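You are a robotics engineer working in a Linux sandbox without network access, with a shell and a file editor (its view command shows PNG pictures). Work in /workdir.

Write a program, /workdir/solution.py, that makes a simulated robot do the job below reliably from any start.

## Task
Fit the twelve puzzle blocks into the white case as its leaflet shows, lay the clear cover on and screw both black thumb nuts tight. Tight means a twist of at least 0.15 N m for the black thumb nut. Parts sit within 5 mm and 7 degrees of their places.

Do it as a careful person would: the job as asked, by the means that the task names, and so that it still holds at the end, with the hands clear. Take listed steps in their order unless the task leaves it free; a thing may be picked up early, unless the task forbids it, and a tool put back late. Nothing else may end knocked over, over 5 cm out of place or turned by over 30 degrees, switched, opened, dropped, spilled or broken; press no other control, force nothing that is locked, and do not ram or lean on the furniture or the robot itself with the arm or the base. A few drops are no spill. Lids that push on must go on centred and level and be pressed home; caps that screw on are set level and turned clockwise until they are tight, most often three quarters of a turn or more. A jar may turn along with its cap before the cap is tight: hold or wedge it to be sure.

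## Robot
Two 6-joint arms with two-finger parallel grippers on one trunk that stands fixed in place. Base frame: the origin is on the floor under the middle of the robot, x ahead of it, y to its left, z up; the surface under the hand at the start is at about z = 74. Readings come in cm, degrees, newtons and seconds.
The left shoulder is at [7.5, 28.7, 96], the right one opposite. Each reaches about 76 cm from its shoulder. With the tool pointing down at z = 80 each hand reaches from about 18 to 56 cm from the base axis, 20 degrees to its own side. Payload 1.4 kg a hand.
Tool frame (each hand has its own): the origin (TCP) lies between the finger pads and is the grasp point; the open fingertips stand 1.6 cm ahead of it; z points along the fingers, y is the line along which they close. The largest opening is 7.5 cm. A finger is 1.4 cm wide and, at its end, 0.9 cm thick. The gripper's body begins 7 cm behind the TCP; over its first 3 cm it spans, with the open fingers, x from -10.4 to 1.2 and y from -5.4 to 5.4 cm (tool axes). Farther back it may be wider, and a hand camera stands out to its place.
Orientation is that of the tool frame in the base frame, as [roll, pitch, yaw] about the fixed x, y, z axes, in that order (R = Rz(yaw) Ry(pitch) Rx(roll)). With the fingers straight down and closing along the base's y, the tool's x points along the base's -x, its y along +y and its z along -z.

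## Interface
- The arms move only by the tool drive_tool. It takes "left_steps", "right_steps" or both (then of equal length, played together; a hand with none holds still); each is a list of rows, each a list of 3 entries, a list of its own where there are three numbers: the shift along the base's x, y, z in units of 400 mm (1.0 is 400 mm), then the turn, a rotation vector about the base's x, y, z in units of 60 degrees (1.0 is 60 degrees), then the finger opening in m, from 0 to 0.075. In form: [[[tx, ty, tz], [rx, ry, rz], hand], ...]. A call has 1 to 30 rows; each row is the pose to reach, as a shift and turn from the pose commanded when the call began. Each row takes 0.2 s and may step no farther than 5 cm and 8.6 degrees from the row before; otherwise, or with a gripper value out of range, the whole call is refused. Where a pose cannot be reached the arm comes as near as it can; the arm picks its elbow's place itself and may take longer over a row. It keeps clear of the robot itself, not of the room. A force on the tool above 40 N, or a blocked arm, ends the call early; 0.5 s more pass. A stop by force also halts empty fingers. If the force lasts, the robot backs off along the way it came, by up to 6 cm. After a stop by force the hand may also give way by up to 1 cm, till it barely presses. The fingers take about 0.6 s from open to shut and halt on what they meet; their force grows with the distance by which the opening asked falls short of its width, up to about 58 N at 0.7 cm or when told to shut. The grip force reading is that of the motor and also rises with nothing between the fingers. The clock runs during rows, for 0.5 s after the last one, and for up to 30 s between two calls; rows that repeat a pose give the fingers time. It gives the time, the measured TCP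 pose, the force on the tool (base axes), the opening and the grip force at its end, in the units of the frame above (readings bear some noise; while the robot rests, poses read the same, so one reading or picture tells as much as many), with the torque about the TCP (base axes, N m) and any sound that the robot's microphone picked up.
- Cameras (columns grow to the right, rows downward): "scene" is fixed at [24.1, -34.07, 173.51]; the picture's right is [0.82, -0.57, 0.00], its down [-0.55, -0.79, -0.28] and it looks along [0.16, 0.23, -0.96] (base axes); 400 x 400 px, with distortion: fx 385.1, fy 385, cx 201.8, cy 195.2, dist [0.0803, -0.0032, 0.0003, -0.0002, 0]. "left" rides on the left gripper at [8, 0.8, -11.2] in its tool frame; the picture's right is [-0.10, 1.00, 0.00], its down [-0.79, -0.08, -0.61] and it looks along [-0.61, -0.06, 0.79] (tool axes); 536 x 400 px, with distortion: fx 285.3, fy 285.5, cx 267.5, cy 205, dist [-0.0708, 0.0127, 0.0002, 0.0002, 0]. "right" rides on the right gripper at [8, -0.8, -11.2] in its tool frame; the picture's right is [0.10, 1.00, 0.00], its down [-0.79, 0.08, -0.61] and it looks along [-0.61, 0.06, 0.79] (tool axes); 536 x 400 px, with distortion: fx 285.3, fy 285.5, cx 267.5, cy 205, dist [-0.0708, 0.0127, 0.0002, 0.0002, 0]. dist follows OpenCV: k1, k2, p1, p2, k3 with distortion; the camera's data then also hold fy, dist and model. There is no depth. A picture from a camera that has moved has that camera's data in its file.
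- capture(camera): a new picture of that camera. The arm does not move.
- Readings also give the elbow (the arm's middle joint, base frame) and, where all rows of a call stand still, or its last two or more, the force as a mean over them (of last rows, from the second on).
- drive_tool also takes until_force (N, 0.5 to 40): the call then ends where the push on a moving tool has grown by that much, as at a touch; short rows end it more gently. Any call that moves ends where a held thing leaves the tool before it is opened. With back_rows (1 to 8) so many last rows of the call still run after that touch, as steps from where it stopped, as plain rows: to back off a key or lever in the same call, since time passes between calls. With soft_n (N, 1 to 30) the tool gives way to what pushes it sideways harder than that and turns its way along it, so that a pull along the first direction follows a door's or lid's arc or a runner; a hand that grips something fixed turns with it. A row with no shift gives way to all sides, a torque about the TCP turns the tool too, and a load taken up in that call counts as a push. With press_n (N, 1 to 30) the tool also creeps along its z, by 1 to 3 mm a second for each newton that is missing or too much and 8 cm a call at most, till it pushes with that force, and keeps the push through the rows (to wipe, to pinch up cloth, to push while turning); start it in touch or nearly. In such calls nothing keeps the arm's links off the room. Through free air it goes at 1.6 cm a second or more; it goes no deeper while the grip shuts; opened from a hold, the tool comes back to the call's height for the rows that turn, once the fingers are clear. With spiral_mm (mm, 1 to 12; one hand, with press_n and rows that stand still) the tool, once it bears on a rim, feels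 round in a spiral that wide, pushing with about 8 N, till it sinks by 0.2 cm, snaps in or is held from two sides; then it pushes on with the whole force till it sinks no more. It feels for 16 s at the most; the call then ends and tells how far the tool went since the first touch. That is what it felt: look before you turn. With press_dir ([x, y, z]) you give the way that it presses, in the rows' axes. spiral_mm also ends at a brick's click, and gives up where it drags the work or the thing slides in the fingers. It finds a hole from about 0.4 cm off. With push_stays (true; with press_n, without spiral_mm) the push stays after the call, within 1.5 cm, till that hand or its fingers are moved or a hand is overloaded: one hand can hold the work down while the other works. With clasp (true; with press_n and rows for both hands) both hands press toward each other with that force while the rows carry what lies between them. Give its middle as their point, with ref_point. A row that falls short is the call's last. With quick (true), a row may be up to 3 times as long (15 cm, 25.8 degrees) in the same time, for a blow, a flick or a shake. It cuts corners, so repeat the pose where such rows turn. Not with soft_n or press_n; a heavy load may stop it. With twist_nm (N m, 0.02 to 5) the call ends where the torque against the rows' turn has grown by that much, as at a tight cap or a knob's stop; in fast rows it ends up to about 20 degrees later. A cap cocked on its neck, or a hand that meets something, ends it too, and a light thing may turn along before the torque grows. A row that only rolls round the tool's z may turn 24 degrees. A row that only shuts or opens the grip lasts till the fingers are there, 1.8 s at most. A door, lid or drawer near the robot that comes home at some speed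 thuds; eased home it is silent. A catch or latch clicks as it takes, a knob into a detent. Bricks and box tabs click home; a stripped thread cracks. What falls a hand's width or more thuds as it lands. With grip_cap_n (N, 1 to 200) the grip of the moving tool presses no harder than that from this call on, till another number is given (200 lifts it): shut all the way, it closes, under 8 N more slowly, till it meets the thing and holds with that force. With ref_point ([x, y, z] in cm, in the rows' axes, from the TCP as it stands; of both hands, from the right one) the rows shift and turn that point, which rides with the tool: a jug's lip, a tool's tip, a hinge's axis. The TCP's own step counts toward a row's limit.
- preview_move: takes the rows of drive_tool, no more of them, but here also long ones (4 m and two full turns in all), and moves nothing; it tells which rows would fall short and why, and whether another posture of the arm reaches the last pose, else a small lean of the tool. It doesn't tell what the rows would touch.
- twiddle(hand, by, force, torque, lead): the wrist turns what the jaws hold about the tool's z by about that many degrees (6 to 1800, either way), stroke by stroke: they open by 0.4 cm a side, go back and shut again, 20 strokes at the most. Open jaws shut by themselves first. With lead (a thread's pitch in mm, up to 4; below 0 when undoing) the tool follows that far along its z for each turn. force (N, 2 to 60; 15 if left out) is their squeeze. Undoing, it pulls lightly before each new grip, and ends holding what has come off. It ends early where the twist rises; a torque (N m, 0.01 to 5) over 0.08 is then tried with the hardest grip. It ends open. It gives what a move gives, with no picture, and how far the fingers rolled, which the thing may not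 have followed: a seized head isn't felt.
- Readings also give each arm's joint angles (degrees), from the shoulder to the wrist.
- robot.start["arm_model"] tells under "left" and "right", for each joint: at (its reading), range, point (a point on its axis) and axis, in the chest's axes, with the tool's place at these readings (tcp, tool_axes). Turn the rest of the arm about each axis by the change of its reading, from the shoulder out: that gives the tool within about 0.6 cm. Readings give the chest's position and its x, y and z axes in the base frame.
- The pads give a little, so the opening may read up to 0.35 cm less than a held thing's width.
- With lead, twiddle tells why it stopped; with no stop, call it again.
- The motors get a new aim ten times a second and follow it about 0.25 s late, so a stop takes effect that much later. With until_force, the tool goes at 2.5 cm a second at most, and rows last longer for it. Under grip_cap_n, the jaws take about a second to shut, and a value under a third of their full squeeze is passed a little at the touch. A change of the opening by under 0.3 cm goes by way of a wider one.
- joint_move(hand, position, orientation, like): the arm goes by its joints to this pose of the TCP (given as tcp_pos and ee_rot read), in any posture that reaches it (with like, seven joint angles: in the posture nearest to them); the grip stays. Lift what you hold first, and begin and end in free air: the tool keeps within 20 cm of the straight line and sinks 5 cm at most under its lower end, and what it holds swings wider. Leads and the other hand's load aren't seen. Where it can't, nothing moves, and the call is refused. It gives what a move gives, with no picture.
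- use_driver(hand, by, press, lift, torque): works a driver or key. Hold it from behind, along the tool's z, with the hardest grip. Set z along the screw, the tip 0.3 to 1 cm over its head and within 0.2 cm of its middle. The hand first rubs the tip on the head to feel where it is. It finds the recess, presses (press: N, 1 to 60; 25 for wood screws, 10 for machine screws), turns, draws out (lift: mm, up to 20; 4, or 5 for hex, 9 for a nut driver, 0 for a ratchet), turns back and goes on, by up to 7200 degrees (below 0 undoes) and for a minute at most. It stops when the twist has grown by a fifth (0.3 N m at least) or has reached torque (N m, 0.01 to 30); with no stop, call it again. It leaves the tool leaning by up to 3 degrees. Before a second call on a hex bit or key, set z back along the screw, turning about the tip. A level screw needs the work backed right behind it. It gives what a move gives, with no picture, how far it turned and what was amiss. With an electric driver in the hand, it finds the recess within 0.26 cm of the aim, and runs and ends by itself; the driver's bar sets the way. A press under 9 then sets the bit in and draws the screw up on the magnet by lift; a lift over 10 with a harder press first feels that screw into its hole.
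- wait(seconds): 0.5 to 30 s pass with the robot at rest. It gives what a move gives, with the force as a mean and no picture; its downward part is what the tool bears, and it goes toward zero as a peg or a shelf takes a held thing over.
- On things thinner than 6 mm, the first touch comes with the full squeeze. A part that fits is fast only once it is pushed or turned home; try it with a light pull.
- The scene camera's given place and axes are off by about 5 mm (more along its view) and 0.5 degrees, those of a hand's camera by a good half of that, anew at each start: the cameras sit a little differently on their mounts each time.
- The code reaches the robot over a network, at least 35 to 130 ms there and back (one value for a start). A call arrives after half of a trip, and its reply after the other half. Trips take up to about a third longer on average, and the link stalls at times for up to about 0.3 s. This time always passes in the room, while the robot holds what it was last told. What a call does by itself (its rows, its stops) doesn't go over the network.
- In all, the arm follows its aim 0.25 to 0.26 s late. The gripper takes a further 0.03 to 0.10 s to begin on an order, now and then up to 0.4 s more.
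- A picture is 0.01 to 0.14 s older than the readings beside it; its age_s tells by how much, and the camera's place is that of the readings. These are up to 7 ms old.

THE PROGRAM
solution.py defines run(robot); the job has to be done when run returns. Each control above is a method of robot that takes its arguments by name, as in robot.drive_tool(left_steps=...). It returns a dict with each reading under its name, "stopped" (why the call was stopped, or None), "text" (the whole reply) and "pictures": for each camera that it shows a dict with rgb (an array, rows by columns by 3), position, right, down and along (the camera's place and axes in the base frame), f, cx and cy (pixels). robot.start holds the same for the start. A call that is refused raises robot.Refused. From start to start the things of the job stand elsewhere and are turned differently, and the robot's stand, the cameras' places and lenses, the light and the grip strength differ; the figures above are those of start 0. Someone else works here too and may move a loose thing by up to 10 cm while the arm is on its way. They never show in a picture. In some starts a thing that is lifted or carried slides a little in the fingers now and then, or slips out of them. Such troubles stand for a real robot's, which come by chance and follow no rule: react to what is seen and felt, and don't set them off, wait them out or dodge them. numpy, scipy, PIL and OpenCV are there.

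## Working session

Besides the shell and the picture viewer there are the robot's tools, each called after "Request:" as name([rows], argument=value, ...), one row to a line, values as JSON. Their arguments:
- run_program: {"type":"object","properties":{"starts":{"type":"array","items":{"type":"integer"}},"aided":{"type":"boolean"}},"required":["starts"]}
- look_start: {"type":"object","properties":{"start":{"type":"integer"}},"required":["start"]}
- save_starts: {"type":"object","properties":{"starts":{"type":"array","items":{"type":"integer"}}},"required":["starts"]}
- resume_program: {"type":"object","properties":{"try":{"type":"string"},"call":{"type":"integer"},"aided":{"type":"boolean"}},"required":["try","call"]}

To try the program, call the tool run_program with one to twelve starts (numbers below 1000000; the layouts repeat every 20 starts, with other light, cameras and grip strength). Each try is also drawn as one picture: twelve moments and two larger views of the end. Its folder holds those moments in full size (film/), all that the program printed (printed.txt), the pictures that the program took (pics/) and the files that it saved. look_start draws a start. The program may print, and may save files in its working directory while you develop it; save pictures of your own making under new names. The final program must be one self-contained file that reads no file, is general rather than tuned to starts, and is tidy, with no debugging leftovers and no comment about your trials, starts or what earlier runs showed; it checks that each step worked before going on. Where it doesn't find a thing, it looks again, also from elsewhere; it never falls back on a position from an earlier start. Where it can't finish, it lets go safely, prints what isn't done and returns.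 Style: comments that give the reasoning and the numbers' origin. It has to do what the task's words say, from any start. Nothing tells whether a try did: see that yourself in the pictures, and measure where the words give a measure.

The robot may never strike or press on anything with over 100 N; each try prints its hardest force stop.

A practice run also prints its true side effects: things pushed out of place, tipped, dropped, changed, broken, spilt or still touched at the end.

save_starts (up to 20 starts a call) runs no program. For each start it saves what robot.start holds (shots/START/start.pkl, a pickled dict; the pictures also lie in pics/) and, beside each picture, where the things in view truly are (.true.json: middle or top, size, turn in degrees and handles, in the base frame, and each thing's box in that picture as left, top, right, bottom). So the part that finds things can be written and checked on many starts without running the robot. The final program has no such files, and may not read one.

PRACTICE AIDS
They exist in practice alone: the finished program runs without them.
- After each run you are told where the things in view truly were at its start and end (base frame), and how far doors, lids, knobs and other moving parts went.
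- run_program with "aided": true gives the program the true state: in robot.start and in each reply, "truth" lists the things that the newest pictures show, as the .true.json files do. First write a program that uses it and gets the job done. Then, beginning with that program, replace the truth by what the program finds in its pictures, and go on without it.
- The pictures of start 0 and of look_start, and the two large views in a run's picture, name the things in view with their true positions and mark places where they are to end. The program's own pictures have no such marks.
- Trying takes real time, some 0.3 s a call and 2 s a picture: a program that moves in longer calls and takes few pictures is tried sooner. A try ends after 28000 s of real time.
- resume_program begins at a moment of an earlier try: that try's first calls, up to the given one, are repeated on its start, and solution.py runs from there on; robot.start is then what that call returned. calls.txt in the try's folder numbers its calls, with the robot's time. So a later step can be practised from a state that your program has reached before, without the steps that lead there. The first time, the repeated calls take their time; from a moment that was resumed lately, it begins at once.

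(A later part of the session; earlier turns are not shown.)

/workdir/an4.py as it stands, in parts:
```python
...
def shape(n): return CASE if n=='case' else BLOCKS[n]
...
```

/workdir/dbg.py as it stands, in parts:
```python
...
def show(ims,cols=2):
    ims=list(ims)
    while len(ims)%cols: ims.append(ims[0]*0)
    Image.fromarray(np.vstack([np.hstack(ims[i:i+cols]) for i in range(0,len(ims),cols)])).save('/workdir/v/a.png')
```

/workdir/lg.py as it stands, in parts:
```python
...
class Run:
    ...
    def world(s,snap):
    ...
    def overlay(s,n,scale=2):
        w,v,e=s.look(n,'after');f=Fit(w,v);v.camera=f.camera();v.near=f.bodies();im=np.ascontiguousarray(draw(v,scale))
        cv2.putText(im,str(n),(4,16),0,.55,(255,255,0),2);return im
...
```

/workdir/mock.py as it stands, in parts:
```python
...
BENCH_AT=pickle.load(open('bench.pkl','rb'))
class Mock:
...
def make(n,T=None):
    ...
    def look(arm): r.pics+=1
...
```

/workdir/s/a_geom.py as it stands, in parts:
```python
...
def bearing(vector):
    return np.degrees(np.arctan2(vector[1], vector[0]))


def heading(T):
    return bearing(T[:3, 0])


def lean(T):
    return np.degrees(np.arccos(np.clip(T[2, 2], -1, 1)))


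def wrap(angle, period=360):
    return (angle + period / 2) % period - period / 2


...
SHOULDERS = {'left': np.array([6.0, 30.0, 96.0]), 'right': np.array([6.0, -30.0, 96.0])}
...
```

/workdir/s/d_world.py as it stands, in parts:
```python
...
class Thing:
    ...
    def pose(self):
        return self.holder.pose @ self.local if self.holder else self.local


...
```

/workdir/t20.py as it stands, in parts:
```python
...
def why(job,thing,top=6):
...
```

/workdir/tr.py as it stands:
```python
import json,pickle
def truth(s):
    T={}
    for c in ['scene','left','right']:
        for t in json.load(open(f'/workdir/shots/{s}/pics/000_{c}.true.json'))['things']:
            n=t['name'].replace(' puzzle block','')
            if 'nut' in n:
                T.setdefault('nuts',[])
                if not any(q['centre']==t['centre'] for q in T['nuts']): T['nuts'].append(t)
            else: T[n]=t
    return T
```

```bash
cd /workdir; cat s/c_vision.py
```

```text
# -------------------------------------------------------------------------------------- vision

class View:
    """One picture of a hand camera, with each pixel sorted by its colour."""

    def __init__(self, picture, arm):
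        self.arm, self.opening = arm, arm.opening
        self.rgb = picture['rgb']
        self.size = np.array(self.rgb.shape[1::-1])
        self.focal = np.array([picture['f'], picture['fy']])
        self.centre = np.array([picture['cx'], picture['cy']])
        self.lens = np.array(picture['dist'], float)
        self.q = backward(arm.side, read_camera(picture) @ inverse(arm.told_mount))
        # The limits of saturation are those of a pixel that is half paint and half bench; the bench
        # itself stays under 0.4 and yellowish, whatever the colour cast.
        hue, saturation, value = cv2.split(cv2.cvtColor(self.smooth() / 255, cv2.COLOR_RGB2HSV))
        hue = (hue + 30) % 360 - 30
        self.label = np.where(value < 0.3, BLACK, BENCH).astype(np.uint8)
        for colour, (low, high, least) in enumerate([(-15, 20, 0.52), (30, 62, 0.52),
                                                     (76, 130, 0.44), (195, 240, 0.33)]):
            self.label[(hue > low) & (hue < high) & (saturation > least)
                       & (saturation * value > 0.09)] = colour
        self.tints = TINTS.copy()
        for colour in range(4):
            core = cv2.erode(np.uint8(self.label == colour), np.ones((5, 5))) > 0
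            if core.sum() > 100:
                self.tints[colour] = np.median(self.rgb[core], 0)

    def smooth(self):
        return cv2.GaussianBlur(self.rgb.astype(np.float32), (0, 0), 0.7)

    def project(self, points):
        """Pixels of points in the camera's frame, with OpenCV's model of distortion."""
        x = points[..., :2] / np.maximum(points[..., 2:], 1e-3)
        squares = np.minimum(x * x, 2.5)        # the polynomial folds back far outside the picture
        r = squares.sum(-1, keepdims=True)
        k = self.lens
        return (x * (1 + k[0] * r + k[1] * r * r) + 2 * x[..., :1] * x[..., 1:] * k[2:4]
                + (r + 2 * squares) * k[[3, 2]]) * self.focal + self.centre

    def rays(self, pixels):
        rays = np.c_[(pixels - self.centre) / self.focal, np.ones(len(pixels))]
        for _ in range(4):
            rays[:, :2] += (pixels - self.project(rays)) / self.focal
        return rays

    def gradients(self, points, normals):
        """How many pixels along the normals the points move for each cm in the camera's frame."""
        pixels = self.project(points)
        return np.stack([((self.project(points + step) - pixels) * normals).sum(1) / 1e-3
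                         for step in np.eye(3) * 1e-3], 1)

    def labels_at(self, pixels):
        return sample(self.label, pixels, cv2.INTER_NEAREST, HAND)

    def silhouette(self, hulls, grow=0):
        """Mask of convex sets of points in the camera's frame."""
        mask = np.zeros(self.label.shape, np.uint8)
        for hull in hulls:
            if hull[:, 2].min() > 1:
                fill_hull(mask, self.project(hull).clip(-2000, 2000))
        return cv2.dilate(mask, np.ones((2 * grow + 1, 2 * grow + 1))) > 0

    def cover(self, likeness, shape, T):
        """The sum of a likeness over the silhouette of a shape at a pose in the camera's frame."""
        return likeness[self.silhouette([apply(T, hull) for hull in shape.hulls])].sum()

    def hide_hand(self):
        sections = finger_sections(self.opening)
        hulls = [finger[i:i + 2].reshape(-1, 3) for finger in sections
                 for i in range(len(FINGER) - 1)] + [grid(*PALM.T).reshape(-1, 3)]
        to_camera = inverse(self.arm.mount)
        self.label[self.silhouette([apply(to_camera, hull) for hull in hulls], 2)] = HAND

    def blueness(self):
        rgb = self.smooth() + 1
        return np.log(rgb[..., 2] / rgb[..., 0])

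    def likeness(self, colour):
        """Image of how well each pixel suits a colour: 1 yes, -1 no, 0 hidden by the hand."""
        suits = self.label == colour
        if colour > BLUE:
            value, bluer = self.smooth().max(2), self.blueness() - self.arm.bench_blueness
            bench = value[(self.label == BENCH) & (np.abs(bluer) < 0.05)]
            value /= np.percentile(bench, 70) if len(bench) > 2000 else 170
            # White is some 15 % bluer than the beige bench; the floor is too, but far darker.
            # Gloss lifts black to at most half the brightness of the bench.
            suits = (self.label > BLUE) & ((bluer > 0.08) & (value > 0.75) if colour == WHITE
                                           else value < 0.55)
        return np.where(self.label == HAND, 0, np.where(suits, 1, -1)).astype(np.float32)


def read_camera(picture):
    u, _, vt = np.linalg.svd(np.c_[picture['right'], picture['down'], picture['along']])
    return pose(u @ vt, picture['position'])


def sample(image, pixels, mode=cv2.INTER_LINEAR, outside=0):
    pixels = pixels.astype(np.float32).clip(-1e4, 1e4)
    return cv2.remap(image, pixels[..., 0], pixels[..., 1], mode, borderValue=outside)


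def fill_hull(mask, points):
    hull = cv2.convexHull(np.round(points * 8).astype(np.int32))
    cv2.fillConvexPoly(mask, hull, 1, shift=3)


def cast(bodies, rays):
    """Depth and number of the body that each ray hits. A body is a shape and its camera pose."""
    depth, which = np.full(len(rays), np.inf), np.full(len(rays), -1)
    for i, (shape, T) in enumerate(bodies):
        origin, ways = -T[:3, 3] @ T[:3, :3], rays @ T[:3, :3] + 1e-12
        a, b = (shape.low - origin) / ways, (shape.high - origin) / ways
        near = np.nonzero(np.minimum(a, b).max(1) <= np.maximum(a, b).min(1))[0]
        ways = ways[near]
        for low, high in shape.boxes:
            a, b = (low - origin) / ways, (high - origin) / ways
            enter, leave = np.minimum(a, b), np.maximum(a, b)
            if shape.is_round:
                squared = (ways[:, :2] ** 2).sum(1)
                middle = -ways[:, :2] @ origin[:2] / squared
                chord = middle ** 2 - (origin[:2] @ origin[:2] - high[0] ** 2) / squared
                half = np.sign(chord) * np.sqrt(np.abs(chord))
                enter[:, 0], leave[:, 0] = middle - half, middle + half
            enter = enter.max(1)
            hit = (enter <= leave.min(1)) & (enter > 0) & (enter < depth[near])
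            depth[near[hit]], which[near[hit]] = enter[hit], i
    return depth, which


class Edges:
    """Points every 4 pixels along the visible edges of some bodies, and where the picture has them.

    Each point has its body's number, its place in the camera's frame, a normal in the picture that
    points into its face, the offset along it at which an edge was found, and a weight (0: none).
    """

    def __init__(self, view, bodies, screens, up, reach):
        self.view = view
        self.lay_out(bodies, screens, up)
        self.offset = self.weight = self.telling = None
        if len(self.body):
            self.measure(reach)

    def lay_out(self, bodies, screens, up):
        view = self.view
        body = np.concatenate([np.full(len(s.edges), i) for i, (s, _) in enumerate(bodies)])
        colour = np.concatenate([s.edge_colours for s, _ in bodies])
        curved = np.array([s.is_round for s, _ in bodies])[body]
        edges = np.vstack([s.edges @ T[:3, :3].T + np.outer([1, 1, 0, 0, 0, 0], T[:3, 3])
                           for s, T in bodies])
        # An edge with one face in view is an outline. With two it is a crease, which shows only
        # where one of them faces up into the light and the other does not.
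        faces = np.einsum('nfi,ni->nf', edges[:, 2:4], edges[:, 0]) < 0
        upward = edges[:, 2:4] @ up
        crease = faces.all(1)
        second = np.where(crease, upward[:, 1] > upward[:, 0], faces[:, 1])
        inward = np.where(second[:, None], edges[:, 5], edges[:, 4])
        usable = faces.any(1) & (edges[:, :2, 2].max(1) > 4)
        usable &= ~crease | (np.abs(upward[:, 0] - upward[:, 1]) > 0.5) & (colour != GLASS)
        start, span = edges[:, 0], edges[:, 1] - edges[:, 0]
        middle = start + span / 2
        length = 10 * np.linalg.norm(view.project(middle + span / 10) - view.project(middle), axis=1)
        length = np.clip(length, 1e-3, 400)
        end = np.where(curved, 0, 2.5)          # corners are blurred, so they are left out
        count = np.where(usable, np.ceil((length - 2 * end - 1) / 4), 0).clip(0).astype(int)
        e = np.repeat(np.arange(len(edges)), count)
        k = np.arange(len(e)) - np.repeat(np.cumsum(count) - count, count)
        share = (end[e] + (k + 0.5) / count[e] * (length - 2 * end)[e]) / length[e]
        place = start[e] + span[e] * share[:, None]
        pixel = view.project(place)
        inside = (place[:, 2] > 4) & (pixel > 4).all(1) & (pixel < view.size - 5).all(1)
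        e, place, pixel = e[inside], place[inside], pixel[inside]
        self.body = body[e]
        if not len(e):
            return
        normal = unit(view.project(place + 0.01 * unit(span[e])) - pixel)[:, ::-1] * [-1, 1]
        breadth = 100 * ((view.project(place + 0.01 * inward[e]) - pixel) * normal).sum(1)
        normal *= np.sign(breadth + 1e-12)[:, None]
        beside = pixel[:, None] + np.array([0, 2.5, -2.5])[:, None] * normal[:, None]
        rays = view.rays(beside.reshape(-1, 2))
        rays[::3] = place / place[:, 2:]
        depth, which = (a.reshape(-1, 3) for a in cast(bodies + screens, rays))
        own = which == self.body[:, None]
        clear = depth > place[:, 2:] - 0.03
        keep = clear[:, 0] & (clear | own).all(1) & (own[:, 2] | ~crease[e])
        keep &= (view.labels_at(beside) != HAND).all(1)
        keep &= (np.abs(breadth) > 4) | (colour[e] == GLASS)        # or it blurs into the next edge
        behind = np.array([s.colour for s, _ in bodies + screens] + [BENCH])[which[:, 2]]
        # The clear plate shows only against the bench, and a colour against itself only as a lit
        # face against a shaded one.
        keep &= (colour[e] != GLASS) | (which[:, 1:] < 0).all(1)
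        keep &= (colour[e] != behind) | (np.where(second, upward[:, 1], upward[:, 0])[e] > 0.7)
        self.body, self.place, self.pixel, self.normal, self.colour, self.behind = (
            a[keep] for a in (self.body, place, pixel, normal, colour[e], behind))

    def measure(self, reach):
        view, colour, behind = self.view, self.colour, self.behind
        steps = np.arange(-reach - 3, reach + 3.01, 0.5)
        line = self.pixel[:, None] + steps[None, :, None] * self.normal[:, None]
        across = self.normal[:, None, ::-1] * [-1, 1]
        rgb = view.rgb.astype(np.float32)
        profile = sum(sample(rgb, line + k * across) for k in (-1.2, 0, 1.2)) / 3
        # Each edge is sought in a mix of the channels that rises toward its face. For paint that
        # is the part of its colour which the background lacks, so shadows make no edge.
        tint, other = view.tints[colour], unit(view.tints[behind])
        mix = tint - (tint * other).sum(1, keepdims=True) * other
        mix[colour == WHITE] = np.where((behind == BLUE)[colour == WHITE, None], [1, 0, 0], UP)
        mix[colour == BLACK] = -1
        mix[colour == GLASS] = [-1, 0.9, 0]
        alike = (colour == behind) & (colour != WHITE)
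        mix[alike] = tint[alike]
        rise = 2 * gaussian_filter1d(np.einsum('nsc,nc->ns', profile, unit(mix)), 1.2, order=1)
        k = np.arange(5, len(steps) - 5)
        labels, value = view.labels_at(line), profile.max(2)
        inner, outer = labels[:, k + 5], labels[:, k - 5]
        colour, behind, alike = colour[:, None], behind[:, None], alike[:, None]
        fits = np.select(
            [colour <= BLUE, colour == WHITE, colour == GLASS],
            [(inner == colour) & ((outer == colour) == alike),
             (inner == BENCH) & ((outer > BLUE) | (behind <= BLUE)),
             (inner == BENCH) & (outer == BENCH)],
            (inner > BLUE) & np.where(alike, value[:, k + 5] < 120,
                                      value[:, k + 5] < 0.7 * value[:, k - 5]))
        peak = (rise[:, k] >= rise[:, k - 1]) & (rise[:, k] > rise[:, k + 1]) & (rise[:, k] > 2.5)
        score = np.where(peak & fits & (inner != HAND) & (outer != HAND),
                         np.sqrt(np.abs(rise[:, k])) * np.exp(-0.5 * (steps[k] / reach) ** 2), 0)
        rows, best = np.arange(len(score)), k[score.argmax(1)]
        self.offset = steps[best] + 0.5 * vertex(*(rise[rows, best + i] for i in (-1, 0, 1)))
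        self.weight = (score.max(1) > 0) * np.clip(rise[rows, best] / 8, 0, 1)
        # A point that is not found speaks against its body, unless it cannot be expected to show:
        # a crease, the clear plate, or black on black.
        middle = len(steps) // 2
        self.telling = ~alike[:, 0] & ((self.weight > 0) | (self.colour != GLASS) & (
            (self.colour != BLACK) | (value[:, middle - 8:middle + 8].max(1) > 90)))


def vertex(before, at, after):
    """Where the parabola through three samples peaks, in steps from the middle one."""
    return 0.5 * np.clip((before - after) / np.minimum(before - 2 * at + after, -1e-6), -1, 1)


def fit_mount(views, told):
    """The camera's true pose on the gripper, from the outline of the empty fingers.

    It is told some 3 mm off, which would go straight into every grasp.
    """
    chain = np.array([[-3.88, 0, -3.06], [-1.52, 0, 0.54], [-0.49, 0, TIP], [0.57, 0, TIP],
                      [0.57, 0.27, TIP], [0.57, 0.75, -1.12], [0.6, 1.97, -4.06]])
    outline = np.vstack([np.hstack([a + (b - a) * (np.arange(n)[:, None] + 0.5) / n,
                                    np.tile(b - a, (n, 1))])
                         for a, b, n in zip(chain, chain[1:], (10, 3, 2, 1, 10, 10))])

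    def outline_in(view, mount):
        points = np.vstack([(outline[:, :3] + [0, view.opening / 2, 0]) * [1, s, 1] for s in (1, -1)])
        ways = np.vstack([outline[:, 3:] * [s, 1, s] for s in (1, -1)])
        points, ways = apply(inverse(mount), points), ways @ mount[:3, :3]
        pixels = view.project(points)
        return points, pixels, unit(view.project(points + 0.01 * ways) - pixels)[:, ::-1] * [-1, 1]

    shifts = grid(*[np.arange(-1.05, 1.06, 0.15)] * 3).reshape(-1, 3)
    score = -0.02 * len(views) * (shifts ** 2).sum(1)
    for view in views:
        points, _, normals = outline_in(view, told)
        pixels = view.project(points - (shifts @ told[:3, :3])[:, None])
        dark = np.float32(view.label == BLACK)
        score += (sample(dark, pixels + 2.5 * normals) - sample(dark, pixels - 2.5 * normals)).mean(1)
    # Unknowns: the mount's twist, and how far blur makes dark things look thinner (pixels).
    x = np.r_[shifts[score.argmax()], np.zeros(4)]
    prior = np.diag(np.array([0.3, 0.3, 0.3, 0.005, 0.005, 0.005, 0.3]) ** -2.0)
    for reach in 6, 4, 3, 2, 2:
        mount, H, b = nudged(told, x[:6]), prior.copy(), -prior @ x
        for view in views:
            points, pixels, normals = outline_in(view, mount)
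            steps = np.arange(-reach - 3, reach + 3.01, 0.5)
            value = sample(np.float32(view.rgb.max(2)),
                           pixels[:, None] + steps[None, :, None] * normals[:, None])
            fall = -2 * gaussian_filter1d(value, 1.0, order=1)
            rows, best = np.arange(len(fall)), 6 + fall[:, 6:-6].argmax(1)
            offset = steps[best] + 0.5 * vertex(*(fall[rows, best + i] for i in (-1, 0, 1))) - x[6]
            weight = ((fall[rows, best] > 12) & (value[rows, best + 5] < 80)) \
                / (1 + (offset / (0.3 * reach)) ** 2)
            g = view.gradients(points, normals) @ mount[:3, :3].T
            J = np.c_[-g, -np.cross(points @ mount[:3, :3].T, g), np.ones(len(g))]
            H, b = H + J.T @ (weight[:, None] * J), b + J.T @ (weight * offset)
        x = x + np.linalg.solve(H, b)
    return nudged(told, x[:6])


def find_bench(views, case):
    """The frames of the leaflet and of the bench, from the white paper and the yellow tape."""
    slope = ry(LEAFLET_LEAN)[:, 2]

    def contrast(mask_of, inside, outside):
        total = 0
        for view in views:
            to_camera = inverse(view.arm.true_pose(view.q, view.arm.errors) @ view.arm.mount)
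            mask = np.float32(np.where(view.label == HAND, np.nan, mask_of(view)))
            a, b = (sample(mask, view.project(apply(to_camera, np.hstack(points))), outside=np.nan)
                    for points in (inside, outside))
            total = total + np.nansum(a - b, 1)
        return total

    def white(view):
        return view.blueness() > view.arm.bench_blueness + 0.07

    xs, ys = case[0, 3] + np.arange(16, 33, 0.2), case[1, 3] + np.arange(-14, 14, 0.2)
    foot = grid(xs, case[1, 3] + np.arange(-14, 15), [TABLE])[:, :, 0]
    x = xs[contrast(white, [foot + (0.5 + d) * slope for d in (0.4, 1, 2)],
                    [foot - [d, 0, 0] for d in (0.4, 1, 2)]).argmax()]
    middle = grid([x], ys, [TABLE])[0] + np.arange(1, 16, 0.5)[:, None] * slope
    y = ys[contrast(white, [middle + [0, d, 0] for d in (20, 20.6, -20, -20.6)],
                    [middle + [0, d, 0] for d in (22, 21.4, -22, -21.4)]).argmax()]
    ys = y + np.arange(-8, 8, 0.2)
    tape = grid(x + np.arange(-32, 8, 0.5), ys + TAPE_Y, [TABLE])[:, :, 0].swapaxes(0, 1)
    middle = ys[contrast(lambda view: view.label == YELLOW, [tape + [0, d, 0] for d in (0.3, -0.3)],
                         [tape + [0, d, 0] for d in (1.3, -1.3)]).argmax()]
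    return level(x, y, TABLE), level(x, middle, TABLE)


def match(view, camera, likeness, shapes, middle, reach, pixel_size):
    """The best (score up to 1, shape, pose) for some shapes lying flat within reach of middle.

    The picture is laid onto the plane of the shapes' tops and compared with their silhouettes:
    the inside has to have the colour, and a band of 3 pixels round it should not.
    """
    eye, plane = camera[:3, 3], middle[2] + min(shapes[0].high[2], BLOCK_HEIGHT)
    half = int((max(shape.radius for shape in shapes) + 2.5) / pixel_size)
    slack = int(reach / pixel_size)
    axis = np.arange(-half - slack, half + slack + 1) * pixel_size
    points = grid(middle[0] + axis, middle[1] + axis, [plane])[:, :, 0]
    patch = sample(likeness, view.project(apply(inverse(camera), points)))
    band = cv2.getStructuringElement(cv2.MORPH_ELLIPSE, (7, 7))

    def place(shape, yaw):
        T, mask = level(*middle, yaw), np.zeros((2 * half + 1,) * 2, np.uint8)
        for hull in shape.hulls:
            rays = apply(T, hull) - eye
            spots = eye + rays * (plane - eye[2]) / rays[:, 2:] - middle
            fill_hull(mask, spots[:, 1::-1] / pixel_size + half)
        template = np.float32(1.5 * mask - 0.5 * cv2.dilate(mask, band))
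        scores = cv2.matchTemplate(patch, template / np.abs(template).sum(), cv2.TM_CCORR)
        _, score, _, (j, i) = cv2.minMaxLoc(scores)
        return score, shape, shifted(T, [(i - slack) * pixel_size, (j - slack) * pixel_size, 0])

    def best(tries):
        return max((place(*pair) for pair in tries), key=lambda hit: hit[0])

    def turned(shape):
        if shape.is_round:
            return place(shape, 0)
        step = 6 if shape is CASE else 18
        yaw = heading(best((shape, yaw) for yaw in range(0, shape.period, step))[2])
        return best((shape, yaw + step * k / 4) for k in range(-2, 3))

    return max(map(turned, shapes), key=lambda hit: hit[0])


def climb(score, steps):
    """The arguments, round zero, with the best score: a random search in shrinking steps."""
    random, best = np.random.default_rng(0), np.zeros(len(steps))
    top = score(*best)
    for scale in np.geomspace(1.5, 0.05, 200 * len(steps)):
        guess = best + scale * random.normal(0, steps)
        found = score(*guess)
        if found > top:
            top, best = found, guess
    return best


def blobs(view, camera, mask, height, whole_only):
    """Middles (on the plane at that height) and areas in cm^2 of the patches in a mask."""
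    count, numbers, stats, middles = cv2.connectedComponentsWithStats(np.uint8(mask))
    rim = cv2.dilate(np.uint8(view.label == HAND), np.ones((3, 3)), borderValue=1) > 0
    cut = set(numbers[rim].tolist()) if whole_only else ()
    for number, area, pixel in zip(range(count), stats[:, cv2.CC_STAT_AREA], middles):
        if number and area > 40 and number not in cut:
            ray = camera[:3, :3] @ view.rays(pixel[None])[0]
            # Flatter than 22 degrees, the sides of a thing hide too much of its outline.
            if unit(ray)[2] < -0.37:
                depth = (height - camera[2, 3]) / ray[2]
                yield camera[:3, 3] + depth * ray, area * (depth / view.focal[0]) ** 2 / -ray[2]
```

```bash
cd /workdir; cat lg.py mkstate.py x/e8.py t20.py; head -n 45 runs/018_start31/notes.txt | cut -c1-200; ls runs/018_start31 runs/018_start31/film
```

```text
"""Offline access to a run's log."""
import sys,pickle,glob,json,os
from PIL import Image
for f in sorted(glob.glob('/workdir/s/?_*.py')): exec(compile(open(f).read(),f,'exec'))
exec(open('/workdir/dbg.py').read())
class Run:
    def __init__(s,name):
        s.dir=sorted(glob.glob('/workdir/runs/%s_start%s*'%tuple(name.split('_'))),key=len)[0];s.log=pickle.load(open(s.dir+'/log.pkl','rb'))
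        s.calls=[e for e in s.log if e['kind']=='call'];s.looks=[e for e in s.log if e['kind']=='look']
        s.files=[f for f in sorted(glob.glob(s.dir+'/pics/*.png'),key=lambda f:int(os.path.basename(f).split('_')[0])) if not os.path.basename(f).startswith('000')]
        s.caps=[e for e in s.calls if e['name']=='capture']
    def picture(s,n):
        p=dict(list(s.caps[n-1]['o']['pictures'].values())[0]);p['rgb']=np.array(Image.open(s.files[n-1]).convert('RGB'));return p
    def world(s,snap):
        arms=[]
        for d in snap['arms']:
            a=Arm.__new__(Arm);a.__dict__.update({k:(v.copy() if hasattr(v,'copy') else v) for k,v in d.items()});arms.append(a)
        w=World(arms);w.leaflet=snap['leaflet'];w.bench=snap.get('bench')
        if snap['P'] is not None: w.P=snap['P'].astype(float)
        for n,d in snap['things'].items():
            w.things[n].__dict__.update(d);w.things[n].holder={None:None,'left':arms[0],'right':arms[1]}[d['holder']]
        return w
    def look(s,n,which='before',k=-1):
        e=[e for e in s.looks if e['n']==n][k];w=s.world(e[which]);a=w.arms[e['side']=='right']
        a.opening=e['opening'];v=View(s.picture(n),a);v.hide_hand();v.n=n;return w,v,e
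    def overlay(s,n,scale=2):
        w,v,e=s.look(n,'after');f=Fit(w,v);v.camera=f.camera();v.near=f.bodies();im=np.ascontiguousarray(draw(v,scale))
        cv2.putText(im,str(n),(4,16),0,.55,(255,255,0),2);return im
    def crop(s,n,scale=2,half=(130,110)):
        w,v,e=s.look(n,'after');im=s.overlay(n,scale);u=(v.size-v.project(apply(inverse(v.arm.mount),np.array([0,0,2.5]))))*scale
        h=np.array(half)*scale;im=np.pad(im,((500,500),(500,500),(0,0)));x,y=(u+500).astype(int);im=np.ascontiguousarray(im[y-int(h[1]):y+int(h[1]),x-int(h[0]):x+int(h[0])])
        cv2.putText(im,str(n),(4,16),0,.55,(255,255,0),2);return im
"""mkstate.py RUN PIC -> x/state.py (restore(robot) gives the job as it was just before that look); prints the call to resume at."""
import sys,zlib,base64
from lg import *
r=Run(sys.argv[1]);n=int(sys.argv[2]);e=[e for e in r.looks if e['n']==n][0]
s=base64.b64encode(zlib.compress(pickle.dumps((e['before'],e['side'])))).decode()
open('x/state.py','w').write('''import zlib, base64
STATE = %r
def restore(robot):
    snap, side = pickle.loads(zlib.decompress(base64.b64decode(STATE)))
    job = Job(robot); w = job.world
    for arm, d in zip(job.arms, snap['arms']): arm.__dict__.update(d); arm.read(robot.start)
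    w.P = snap['P'].astype(float); w.P += 1e-9 * np.diag(np.diag(w.P) > 0); w.leaflet, w.bench = snap['leaflet'], snap['bench']
    for n, d in snap['things'].items():
        w.things[n].__dict__.update(d); w.things[n].holder = {None: None, 'left': job.arms[0], 'right': job.arms[1]}[d['holder']]
    job.active = job.arms[side == 'right']; job.look(job.active)
    return job, job.active
'''%s)
print(os.path.basename(r.dir),'call',r.caps[n-1]['n'])
def body(robot):
    job, L = restore(robot); R = job.arms[1]
    job.travel(L, parking(L, job.world.bench)); job.active = R
    R.swing(tool_at(55, -20, 90, 5, 30), 0); job.look(R)
    for tilt in 50, 60, 72:
        low = lambda z: shifted(tool_at(57, -20, 0, 5, tilt), UP * (z - (tool_at(0, 0, 0, 5, tilt)[:3, :3] @ [8, -0.8, -11.2])[2]))
        R.swing(low(80)); job.look(R); note('F0', R.force)
        for z in np.arange(78, 74, -0.4):
            if (apply(low(z), np.array([0.57, 0, 1.6])))[2] < 74.3: break
            R.slide(low(z), 0.3)
            note(tilt, 'aim %.1f' % z, 'cam z %.2f' % (R.pose @ R.mount)[2, 3], 'tip z %.2f' % apply(R.pose, np.array([0.57, 0, 1.6]))[2], R.force, R.moment)
            if R.force[2] > 6: break
        R.slide(low(81), 0.7)
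run = wrapped(body)
from mock import *
import collections
def why(job,thing,top=6):
    w=job.world;o=[]
    for arm in job.arms:
        ob=Obstacles(w,arm,[thing]);names=['leaflet','next','room','parked','trunk']+[n for t in w.known() if t is not thing and not t.holder for n in ([t.name]*(1+(t.shape is COVER)))]
        for g in grasps_for(thing.shape)+grasps_for(thing.shape,True):
            T=thing.local@g.tool;s=strain(arm,T)
            if s<np.inf:
                hand=HAND_SHUT+g.opening*HAND_GROWTH;P=apply(T,hand[:,:3])
                D=[(sh.distances(apply(inverse(B),P))-hand[:,3]) for sh,B in ob.bodies];i=np.argmin([d.min() for d in D])
                o.append((-ob.clearance(arm,backward(arm.side,T),T,g.opening),arm.side,g.yaw,g.tilt,round(g.width,1),round(s,1),names[i],hand[D[i].argmin()].round(1)))
    for x in sorted(o,key=lambda x:x[0])[:top]: print('  %.2f'%-x[0],*x[1:])
if __name__=='__main__':
  for n,k in (3,'L'),(11,'L'),(6,'W'),(8,'I'):
    r,job=make(n);print(n,k,job.things[k].local[:3,3],heading(job.things[k].local),BENCH_AT[n]);why(job,job.things[k])
  51.6 #30 p14 look 3 l  1.8s X:100/16 Z:100/16 F:100/14 T*100/16 ca:100/152 co:100/28 se:100/10
  51.6 #30 p14 look 9 r  1.3s V:100/13 Y:100/14 Z:100/12 F:100/17 U:100/17 N:100/15 ca:100/131 co:100/22
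  51.6 #30 p14 look 4 l  0.7s I:100/14 P:100/16 V:100/11 X:100/24 Z:100/19 F:100/13 T:100/23 U:100/16 W:100/23 ca:98/195 co:100/33 fi:100/15 se:100/17
  51.6 #30 p14 look 10 r  0.4s V:96/26 Y:100/17 X:100/16 Z:100/13 F:94/19 T:100/15 U:100/29 N:100/21 W:100/17 ca:100/184 co:100/21 fi:100/12
  51.6 #30 p14 look 5 l  0.8s P:100/17 Y:95/21 X:100/15 Z:100/22 T:100/12 N:100/16 ca:100/215 co:100/131 se:100/14
  51.6 #30 p14 look 11 r  0.8s P:95/22 Y:100/11 F:100/12 U:100/11 N:100/22 ca:100/263 co:100/130
  51.6 #30 p14 look 6 l  1.5s P:100/19 X:100/23 Z:100/25 T:100/24 W:100/32 ca:98/156 co:100/133 fi:100/14
  51.6 #30 p14 look 12 r  1.6s V:94/18 F:100/18 U:100/19 N:100/14 ca:100/182 co:100/122
  51.6 #30 p14 look 7 l  1.2s P:100/36 X:94/17 Z:100/35 ca:76/168 co:100/69
  51.6 #30 p14 look 13 r  0.8s Y:100/50 F:100/36 U:100/21 N:96/28 ca:96/169 co:100/59
  51.6 #30 p14 look 8 l  1.2s I:100/17 P:100/25 Z:94/35 F:100/19 T:97/48 N:100/33 ca:100/222 co:100/130 se:100/21
  51.6 #30 p14 look 14 r  1.6s P:100/19 V:95/47 Y:100/28 Z:100/28 F:100/20 T:100/17 N:100/35 ca:99/275 co:100/121 se:100/14
  90.2 #34 p15 look 15 l  0.2s I:100/51 se:100/16
  99.4 #37 p16 look 16 r  0.4s L*79/29
  99.4 #37 p16 MOVE I left w 4.0 yaw 15 tilt 42 aside
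 119.8 #40 p17 look 17 l  0.2s I:100/70 se:92/14
 122.9 #42 p18 look 18 l  0.1s I:97/72 se:100/13
 122.9 #42 p18 lined [ 4.55 -0.99  0.88] miss 4.72
 126.0 #44 p19 look 19 l  0.2s I:95/71 se:89/19
 126.0 #44 p19 lined [ 0.81  0.12 -0.37] miss 0.89
 129.0 #45 p19 down [-0.12  0.08 -0.1 ]
 130.2 #46 p19 gripped 0.03
 130.2 #46 p19 TROUBLE the I was not gripped
 132.2 #48 p20 look 20 l  0.2s I:66/72 se:85/27
 132.2 #48 p20 MOVE I left w 5.0 yaw 30 tilt 42 aside
 144.7 #50 p21 look 21 l  0.4s I*91/70
 144.7 #50 p21 TROUBLE the I is not where it was
 144.7 #51 p22 look 22 l  0.1s I:88/71
 144.7 #51 p22 MOVE I left w 3.5 yaw 45 tilt 42 aside
 158.4 #53 p23 look 23 l  0.1s I:94/68
 161.5 #55 p24 look 24 l  0.1s I:92/63
 161.5 #55 p24 lined [ 0.79 -0.85  1.5 ] miss 1.21
 164.8 #56 p24 down [-0.12  0.13 -1.27]
 165.9 #57 p24 gripped 1.39
 167.5 #59 p25 look 25 l  0.8s I:7/41
 167.5 #59 p25 TROUBLE there is no place to put down the I
 170.6 #61 p26 look 26 l  0.9s I:4/44
 170.6 #61 p26 TROUBLE in recovery there is no place to put down the I
 170.6 #62 p27 look 27 l  0.8s I:2/39
 170.6 #62 p27 TROUBLE there is no place to put down the I
 170.6 #63 p28 look 28 l  0.7s I:2/36
 170.6 #63 p28 TROUBLE in recovery there is no place to put down the I
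 170.6 #64 p29 look 29 l  0.8s I:2/35
 170.6 #64 p29 TROUBLE there is no place to put down the I
 170.6 #65 p30 look 30 l  0.6s I:5/34
runs/018_start31:
calls.txt
film
film.png
log.pkl
notes.txt
pics
printed.txt
solution.py

runs/018_start31/film:
00_0s.png
01_13s.png
02_27s.png
03_33s.png
04_48s.png
05_90s.png
06_115s.png
07_130s.png
08_158s.png
09_168s.png
10_187s.png
11_201s.png
```

```bash
cd /workdir; cat > t23.py <<'E'
from lg import *
r=Run('018_31')
show([r.overlay(n,1) for n in (17,19,20,22,24,25)],3)
for n in (17,19,20,21,22,24,25):
    w,v,e=r.look(n,'after');t=w.things['I'];print(n,t.pose[:3,3].round(2),round(heading(t.pose),1),round(lean(t.pose),1),t.sure,e['q'].round(1))
E
OMP_NUM_THREADS=1 python3 t23.py; cat dbg.py; cat mock.py
```

```text
17 [70.  29.1 74. ] -47.8 0.0 True [ 4.1 65.4 49.1 31.8 22.5 28.8]
19 [69.53 29.26 74.  ] -47.1 0.0 True [ 4.4 66.2 54.9 24.7 23.  29.3]
20 [69.53 29.23 74.  ] -49.2 0.0 True [ 4.3 65.  55.1 26.2 22.3 28.7]
21 [71.04 30.25 74.  ] -50.1 0.0 True [ 2.2 63.6 54.5 24.4 13.2 16.5]
22 [71.03 30.25 74.  ] -50.1 0.0 True [ 2.2 63.7 54.4 24.4 13.2 16.5]
24 [71.04 30.27 74.  ] -50.3 0.0 True [ 0.5 66.8 54.4 18.6  2.9  4.5]
25 [71.   30.35 76.02] -50.3 0.6 False [ 0.7 67.5 53.  20.2  3.   4.5]
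from PIL import Image
np.set_printoptions(precision=2,suppress=True,linewidth=200)
LAST={}
_commit=Fit.commit
def commit(s):
    LAST['txt']=' '.join('%s%s%d/%d'%(t.name[:2],'*' if t in s.fresh else ':',a*100,n) for t,(a,n) in getattr(s,'support',{}).items())
    s.view.camera=s.camera();s.view.near=s.bodies();_commit(s)
Fit.commit=commit
def draw(view,scale=2,near=None):
    im=cv2.resize(view.rgb,None,fx=scale,fy=scale,interpolation=cv2.INTER_CUBIC)
    m=cv2.resize(np.uint8(view.label==HAND),None,fx=scale,fy=scale,interpolation=cv2.INTER_NEAREST);im[cv2.dilate(m,np.ones((3,3)))>m]=(255,128,0)
    near=near or view.near
    if near:
      e=Edges(view,[(t.shape,T) for t,T in near.items()],[],view.camera[2,:3],2)
      if len(e.body):
        for u,ww,dd in zip(e.pixel,e.weight,e.offset):
            x,y=np.round((u+.5)*scale-.5).astype(int);im[y:y+2,x:x+2]=(255,0,255) if ww==0 else (0,255,255) if abs(dd)<.8 else (0,0,0)
    return im[::-1,::-1]
def show(ims,cols=2):
    ims=list(ims)
    while len(ims)%cols: ims.append(ims[0]*0)
    Image.fromarray(np.vstack([np.hstack(ims[i:i+cols]) for i in range(0,len(ims),cols)])).save('/workdir/v/a.png')
"""Kinematic stand-in for the robot and the vision: only to check the logic."""
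import sys,pickle,glob,time,traceback,io,contextlib
for f in sorted(glob.glob('/workdir/s/?_*.py')): exec(compile(open(f).read(),f,'exec'))
from tr import truth
from scipy.spatial.transform import Rotation
np.set_printoptions(precision=2,suppress=True,linewidth=200)
NAMES=dict(straight='I',squat='P',branched='Y',corner='V',elbow='L',cross='X',forked='F',zigzag='Z',arch='U',hammer='T',stair='W',stepped='N')
NOTES=[]
def note(*a): NOTES.append(' '.join(map(str,a)))
def dump(): pass
BENCH_AT=pickle.load(open('bench.pkl','rb'))
class Mock:
    class Refused(Exception): pass
    def __init__(s,n):
        s.start=pickle.load(open(f'shots/{n}/start.pkl','rb'));s.o={k:v for k,v in s.start.items() if k!='pictures'};s.cmd={};s.q={};s.t=0;s.pics=0;s.n=n;s.job=None
        for side in 'left','right':
            r,p,y=s.o[side+'_ee_rot'];s.cmd[side]=pose(rz(y)@ry(p)@rx(r),s.o[side+'_tcp_pos']);s.q[side]=backward(side,s.cmd[side])
    def capture(s,camera): s.pics+=1;return dict(pictures=s.start['pictures'])
    def drive_tool(s,**k):
        side='left' if 'left_steps' in k else 'right';T0=last=s.cmd[side];rows=k[side+'_steps'];assert len(rows)<=30;stopped=None
        if 'twist_nm' in k and any(n.in_case and n.local[2,3]<76.95 and np.linalg.norm((n.local-T0)[:2,3])<3 for n in s.job.world.nuts): rows=rows[:1];stopped='torque grew'
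        for a,b,g in rows:
            T=nudged(T0,np.r_[np.array(a)*40,np.radians(np.array(b)*60)]);assert distance(T,last)<=5 and angle_between(T,last)<=8.6 and 0<=g<=.075;last=T
            q=backward(side,T)
            if joint_margin(q)<-1: note('LIMIT',q)
        s.cmd[side]=T;T=shifted(T,.33*UP);s.t+=.55+.2*len(rows)
        if g==0 and s.job and any(n.in_case and distance(n.local,T)<4 for n in s.job.world.nuts):
            T[2,3]=max(T[2,3],max(n.local[2,3] for n in s.job.world.nuts if distance(n.local,T)<4)+2.25)
        s.o[side+'_ee_rot']=Rotation.from_matrix(T[:3,:3]).as_euler('xyz',degrees=True);s.o[side+'_tcp_pos']=T[:3,3]
        s.o[side+'_grip_width']=g*100 if g>0 else s.job.grasp.width-.15;return dict(s.o,stopped=stopped,text='')
def make(n,T=None):
    r=Mock(n);job=r.job=Job(r);w=job.world;T=T or truth(n)
    f=lambda t,y=None:level(*t['centre'][:2],74,t['yaw'] if y is None else -90+wrap(t['yaw']+90,180))
    for m,k in NAMES.items(): w.things[k].local=f(T[m])
    w.case.local=f(T['puzzle case'],1);w.cover.local=f(T['window cover'],1)
    for m,t in zip(('first nut','second nut'),T['nuts']): w.things[m].local=f(t)
    for t in w.things.values(): t.sure=True
    x,y,yb=BENCH_AT[n];w.leaflet,w.bench=level(x,y,74),level(x,yb,74)
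    for a in job.arms: a.slide(parking(a,w.bench),3)
    def look(arm): r.pics+=1
    job.look=look
    return r,job
def play(r,job):
    for name,step,tries in job.steps():
        try:
            with contextlib.redirect_stdout(io.StringIO()): job.persist(step,min(tries,6))
        except Trouble as e:
            note('FAIL',name.replace(' ','_'))
            if job.load: job.load.local=job.load.pose;job.load.holder=None
            if name.startswith('fit'): b=job.things[name[-1]];b.local=job.case.local@b.shape.home;b.in_case=True
            elif 'cover' in name: b=job.world.cover;b.local=job.case.local@level(0,0,BOSS);b.in_case=True
def summary():
    o=[]
    for l in NOTES:
        if l.startswith('MOVE'): w=l.replace(' nut','').split();o.append(w[1][:2]+':'+w[2][0]+w[8]+{'None':'','aside':'A'}.get(w[9],'s'))
        elif l.startswith(('TROUBLE','FAIL','LIMIT','POKE')): o.append('['+l.replace('TROUBLE ','').replace('there is ','')+']')
        elif l.startswith('TURN'): w=l.split();o.append('turn:%s%d/%s'%(w[1][0],float(w[2])-float(w[3]),w[4]))
    return ' '.join(x for i,x in enumerate(o) if x not in o[max(0,i-1):i])
if __name__=='__main__':
  for n in map(int,sys.argv[1:]):
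    r,job=make(n);t0=time.time();NOTES.clear();play(r,job)
    print(n,'cpu %.0f sim %.0f pics %d'%(time.time()-t0,r.t,r.pics),summary(),flush=True)
```

View /workdir/v/a.png

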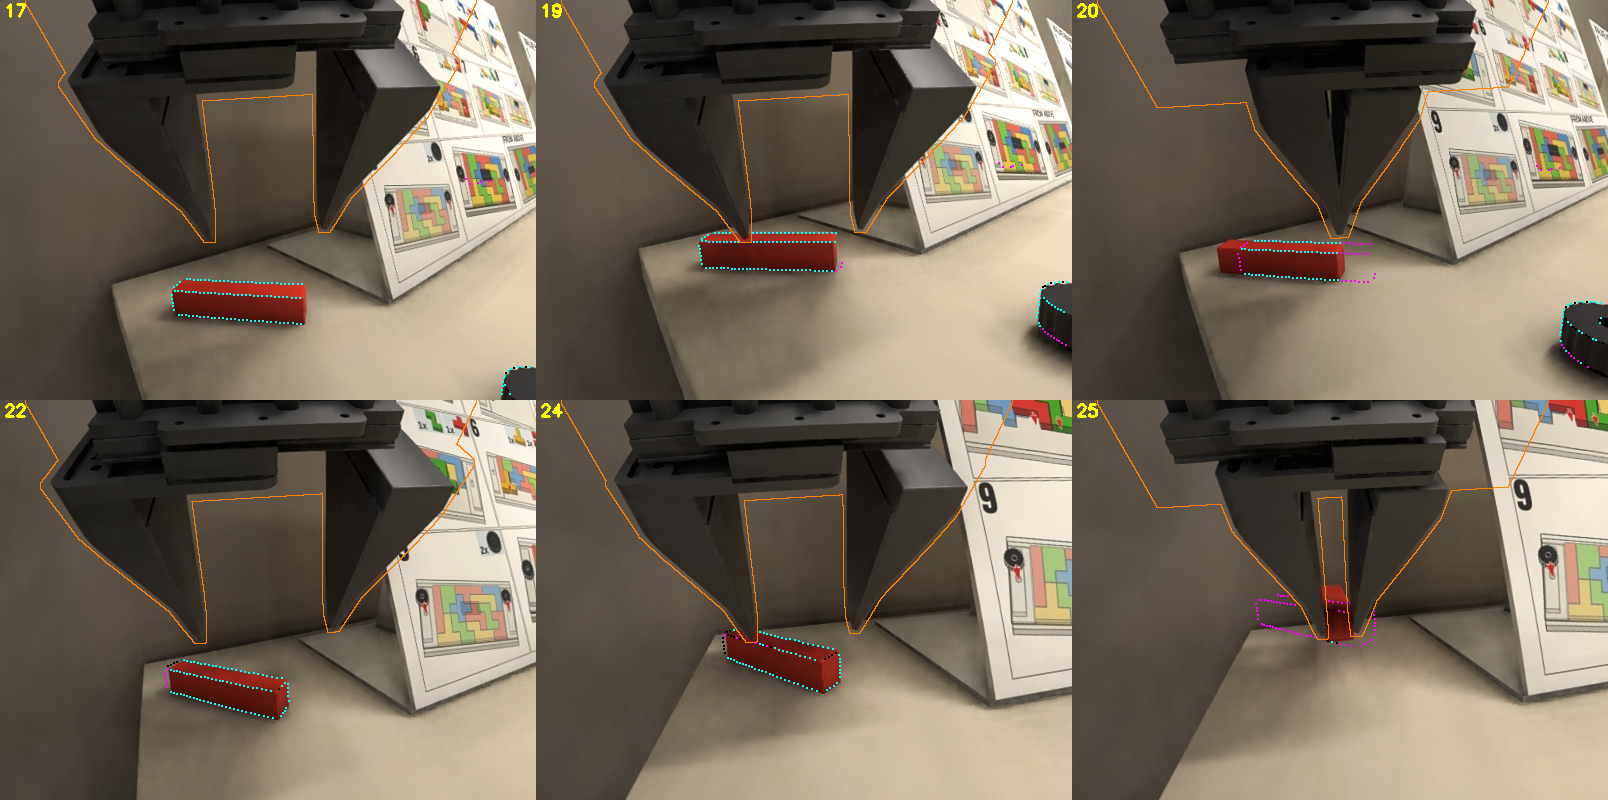

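```bash
cd /workdir; cat > t24.py <<'E'
from t20 import *
import lg
r=lg.Run('018_35')
snap=[e for e in r.looks if e['n']==17][0]['before']
m,job=make(15)
for a,d in zip(job.arms,snap['arms']): a.errors=d['errors'];print(a.errors[:10])
for n,d in snap['things'].items(): print(n,(d['local'][:2,3]-job.things[n].local[:2,3]).round(1),end='; ');job.things[n].local=d['local']
job.world.leaflet,job.world.bench=snap['leaflet'],snap['bench']
print(job.things['I'].local[:3,3],heading(job.things['I'].local));why(job,job.things['I'],10)
for n in range(20):
    m,job=make(n)
    for t in job.things.values():
        p=t.local[:3,3];s=SHOULDERS['left' if p[1]>0 else 'right'];rad=np.linalg.norm((p-s)[:2])
        if rad>58: print(n,t.name,p[:2].round(1),'rad %.1f'%rad,'rel %.0f'%wrap(heading(t.local)-bearing(p-s),t.shape.period),'bench',np.round(BENCH_AT[n],1))
E
OMP_NUM_THREADS=1 python3 t24.py
```

```text
[ 0.55  0.05  0.82  0.24  0.95  3.74  0.5  -0.37 -0.34  0.21]
[-0.09  0.25  1.36 -1.09 -0.59  0.22  0.57 -0.06 -0.07  0.15]
I [-0.3  0.2]; P [-0.3  0.2]; V [-0.3  0.2]; Y [-0.2  0.3]; X [-0.3  0.2]; L [-0.3  0.3]; Z [-0.3  0.2]; F [-0.2  0.2]; T [-0.3  0.2]; U [-0.2  0.2]; N [-0.2  0.2]; W [-0.3  0.2]; case [-0.3  0.2]; cover [-0.3  0.2]; first nut [ 2.2 17. ]; second nut [ -2.8 -16.6]; [72.23 31.31 74.  ] -21.17814507778428
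  -1.46 left 15 52 4.0 0.0 leaflet [-10.4  -5.4  -7.    0.7]
  -2.01 left 15 42 4.0 0.0 leaflet [-10.4  -5.4  -7.    0.7]
  -2.27 left 30 52 5.0 0.0 leaflet [-3.8 -5.6 -6.   0.8]
  -2.31 left 30 52 3.7 0.0 leaflet [-7.5 -5.4 -7.   0.7]
  -2.32 left 30 42 5.0 1.7 leaflet [-1.5 -5.6 -6.   0.8]
  -2.59 left 30 42 3.7 0.0 leaflet [-4.6 -5.4 -7.   0.7]
  -3.32 left 45 52 3.5 0.0 leaflet [-4.6 -5.4 -7.   0.7]
0 X [67.7 21.1] rad 62.3 rel 1 bench [65.4 -6.3 -5.3]
1 W [68.2 23.8] rad 62.5 rel 68 bench [61.  -5.6 -4.6]
3 I [70.4 32.3] rad 64.4 rel 59 bench [63.   4.5  5.5]
3 L [ 68.7 -24.6] rad 62.9 rel -86 bench [63.   4.5  5.5]
4 I [71.9 21.2] rad 66.5 rel 88 bench [64.6 -4.8 -3.8]
4 first nut [64.1 26.4] rad 58.2 rel 66 bench [64.6 -4.8 -3.8]
5 T [67.  25.8] rad 61.1 rel -128 bench [63.5 -4.  -4.2]
5 U [ 69.8 -34.3] rad 63.9 rel 148 bench [63.5 -4.  -4.2]
7 T [66.4 24. ] rad 60.7 rel 162 bench [58.7 -7.  -4.3]
8 I [68.  37.1] rad 62.4 rel 37 bench [59.4  7.6 10.8]
10 second nut [66.2 36.7] rad 60.6 rel 1 bench [59.  4.  5.]
11 I [69.7 30.4] rad 63.7 rel -46 bench [61.6  0.5  1.5]
11 L [ 75.2 -25.5] rad 69.3 rel -96 bench [61.6  0.5  1.5]
12 I [66.7 37.3] rad 61.1 rel -80 bench [64.8  4.1  5.1]
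13 V [ 70.7 -18.7] rad 65.7 rel 95 bench [64.5  9.3 10.3]
13 L [ 63.1 -17.1] rad 58.5 rel 85 bench [64.5  9.3 10.3]
13 second nut [67.5 35.7] rad 61.8 rel -112 bench [64.5  9.3 10.3]
15 I [72.5 31.1] rad 66.5 rel -22 bench [65.9  3.9  4.9]
15 L [ 67.4 -26.1] rad 61.5 rel 83 bench [65.9  3.9  4.9]
15 cover [57.6  3.1] rad 58.2 rel -62 bench [65.9  3.9  4.9]
16 Y [ 64.2 -24. ] rad 58.5 rel -81 bench [63.1  4.2  5.2]
16 first nut [70.6 30.8] rad 64.6 rel 143 bench [63.1  4.2  5.2]
17 Y [ 68.9 -19.2] rad 63.8 rel -62 bench [63.6  9.5 10.5]
17 X [67.4 37.3] rad 61.8 rel 5 bench [63.6  9.5 10.5]
19 I [69.2 16.7] rad 64.6 rel 43 bench [ 64.3 -10.7  -8.9]
19 first nut [59.   5.3] rad 58.5 rel -12 bench [ 64.3 -10.7  -8.9]
```

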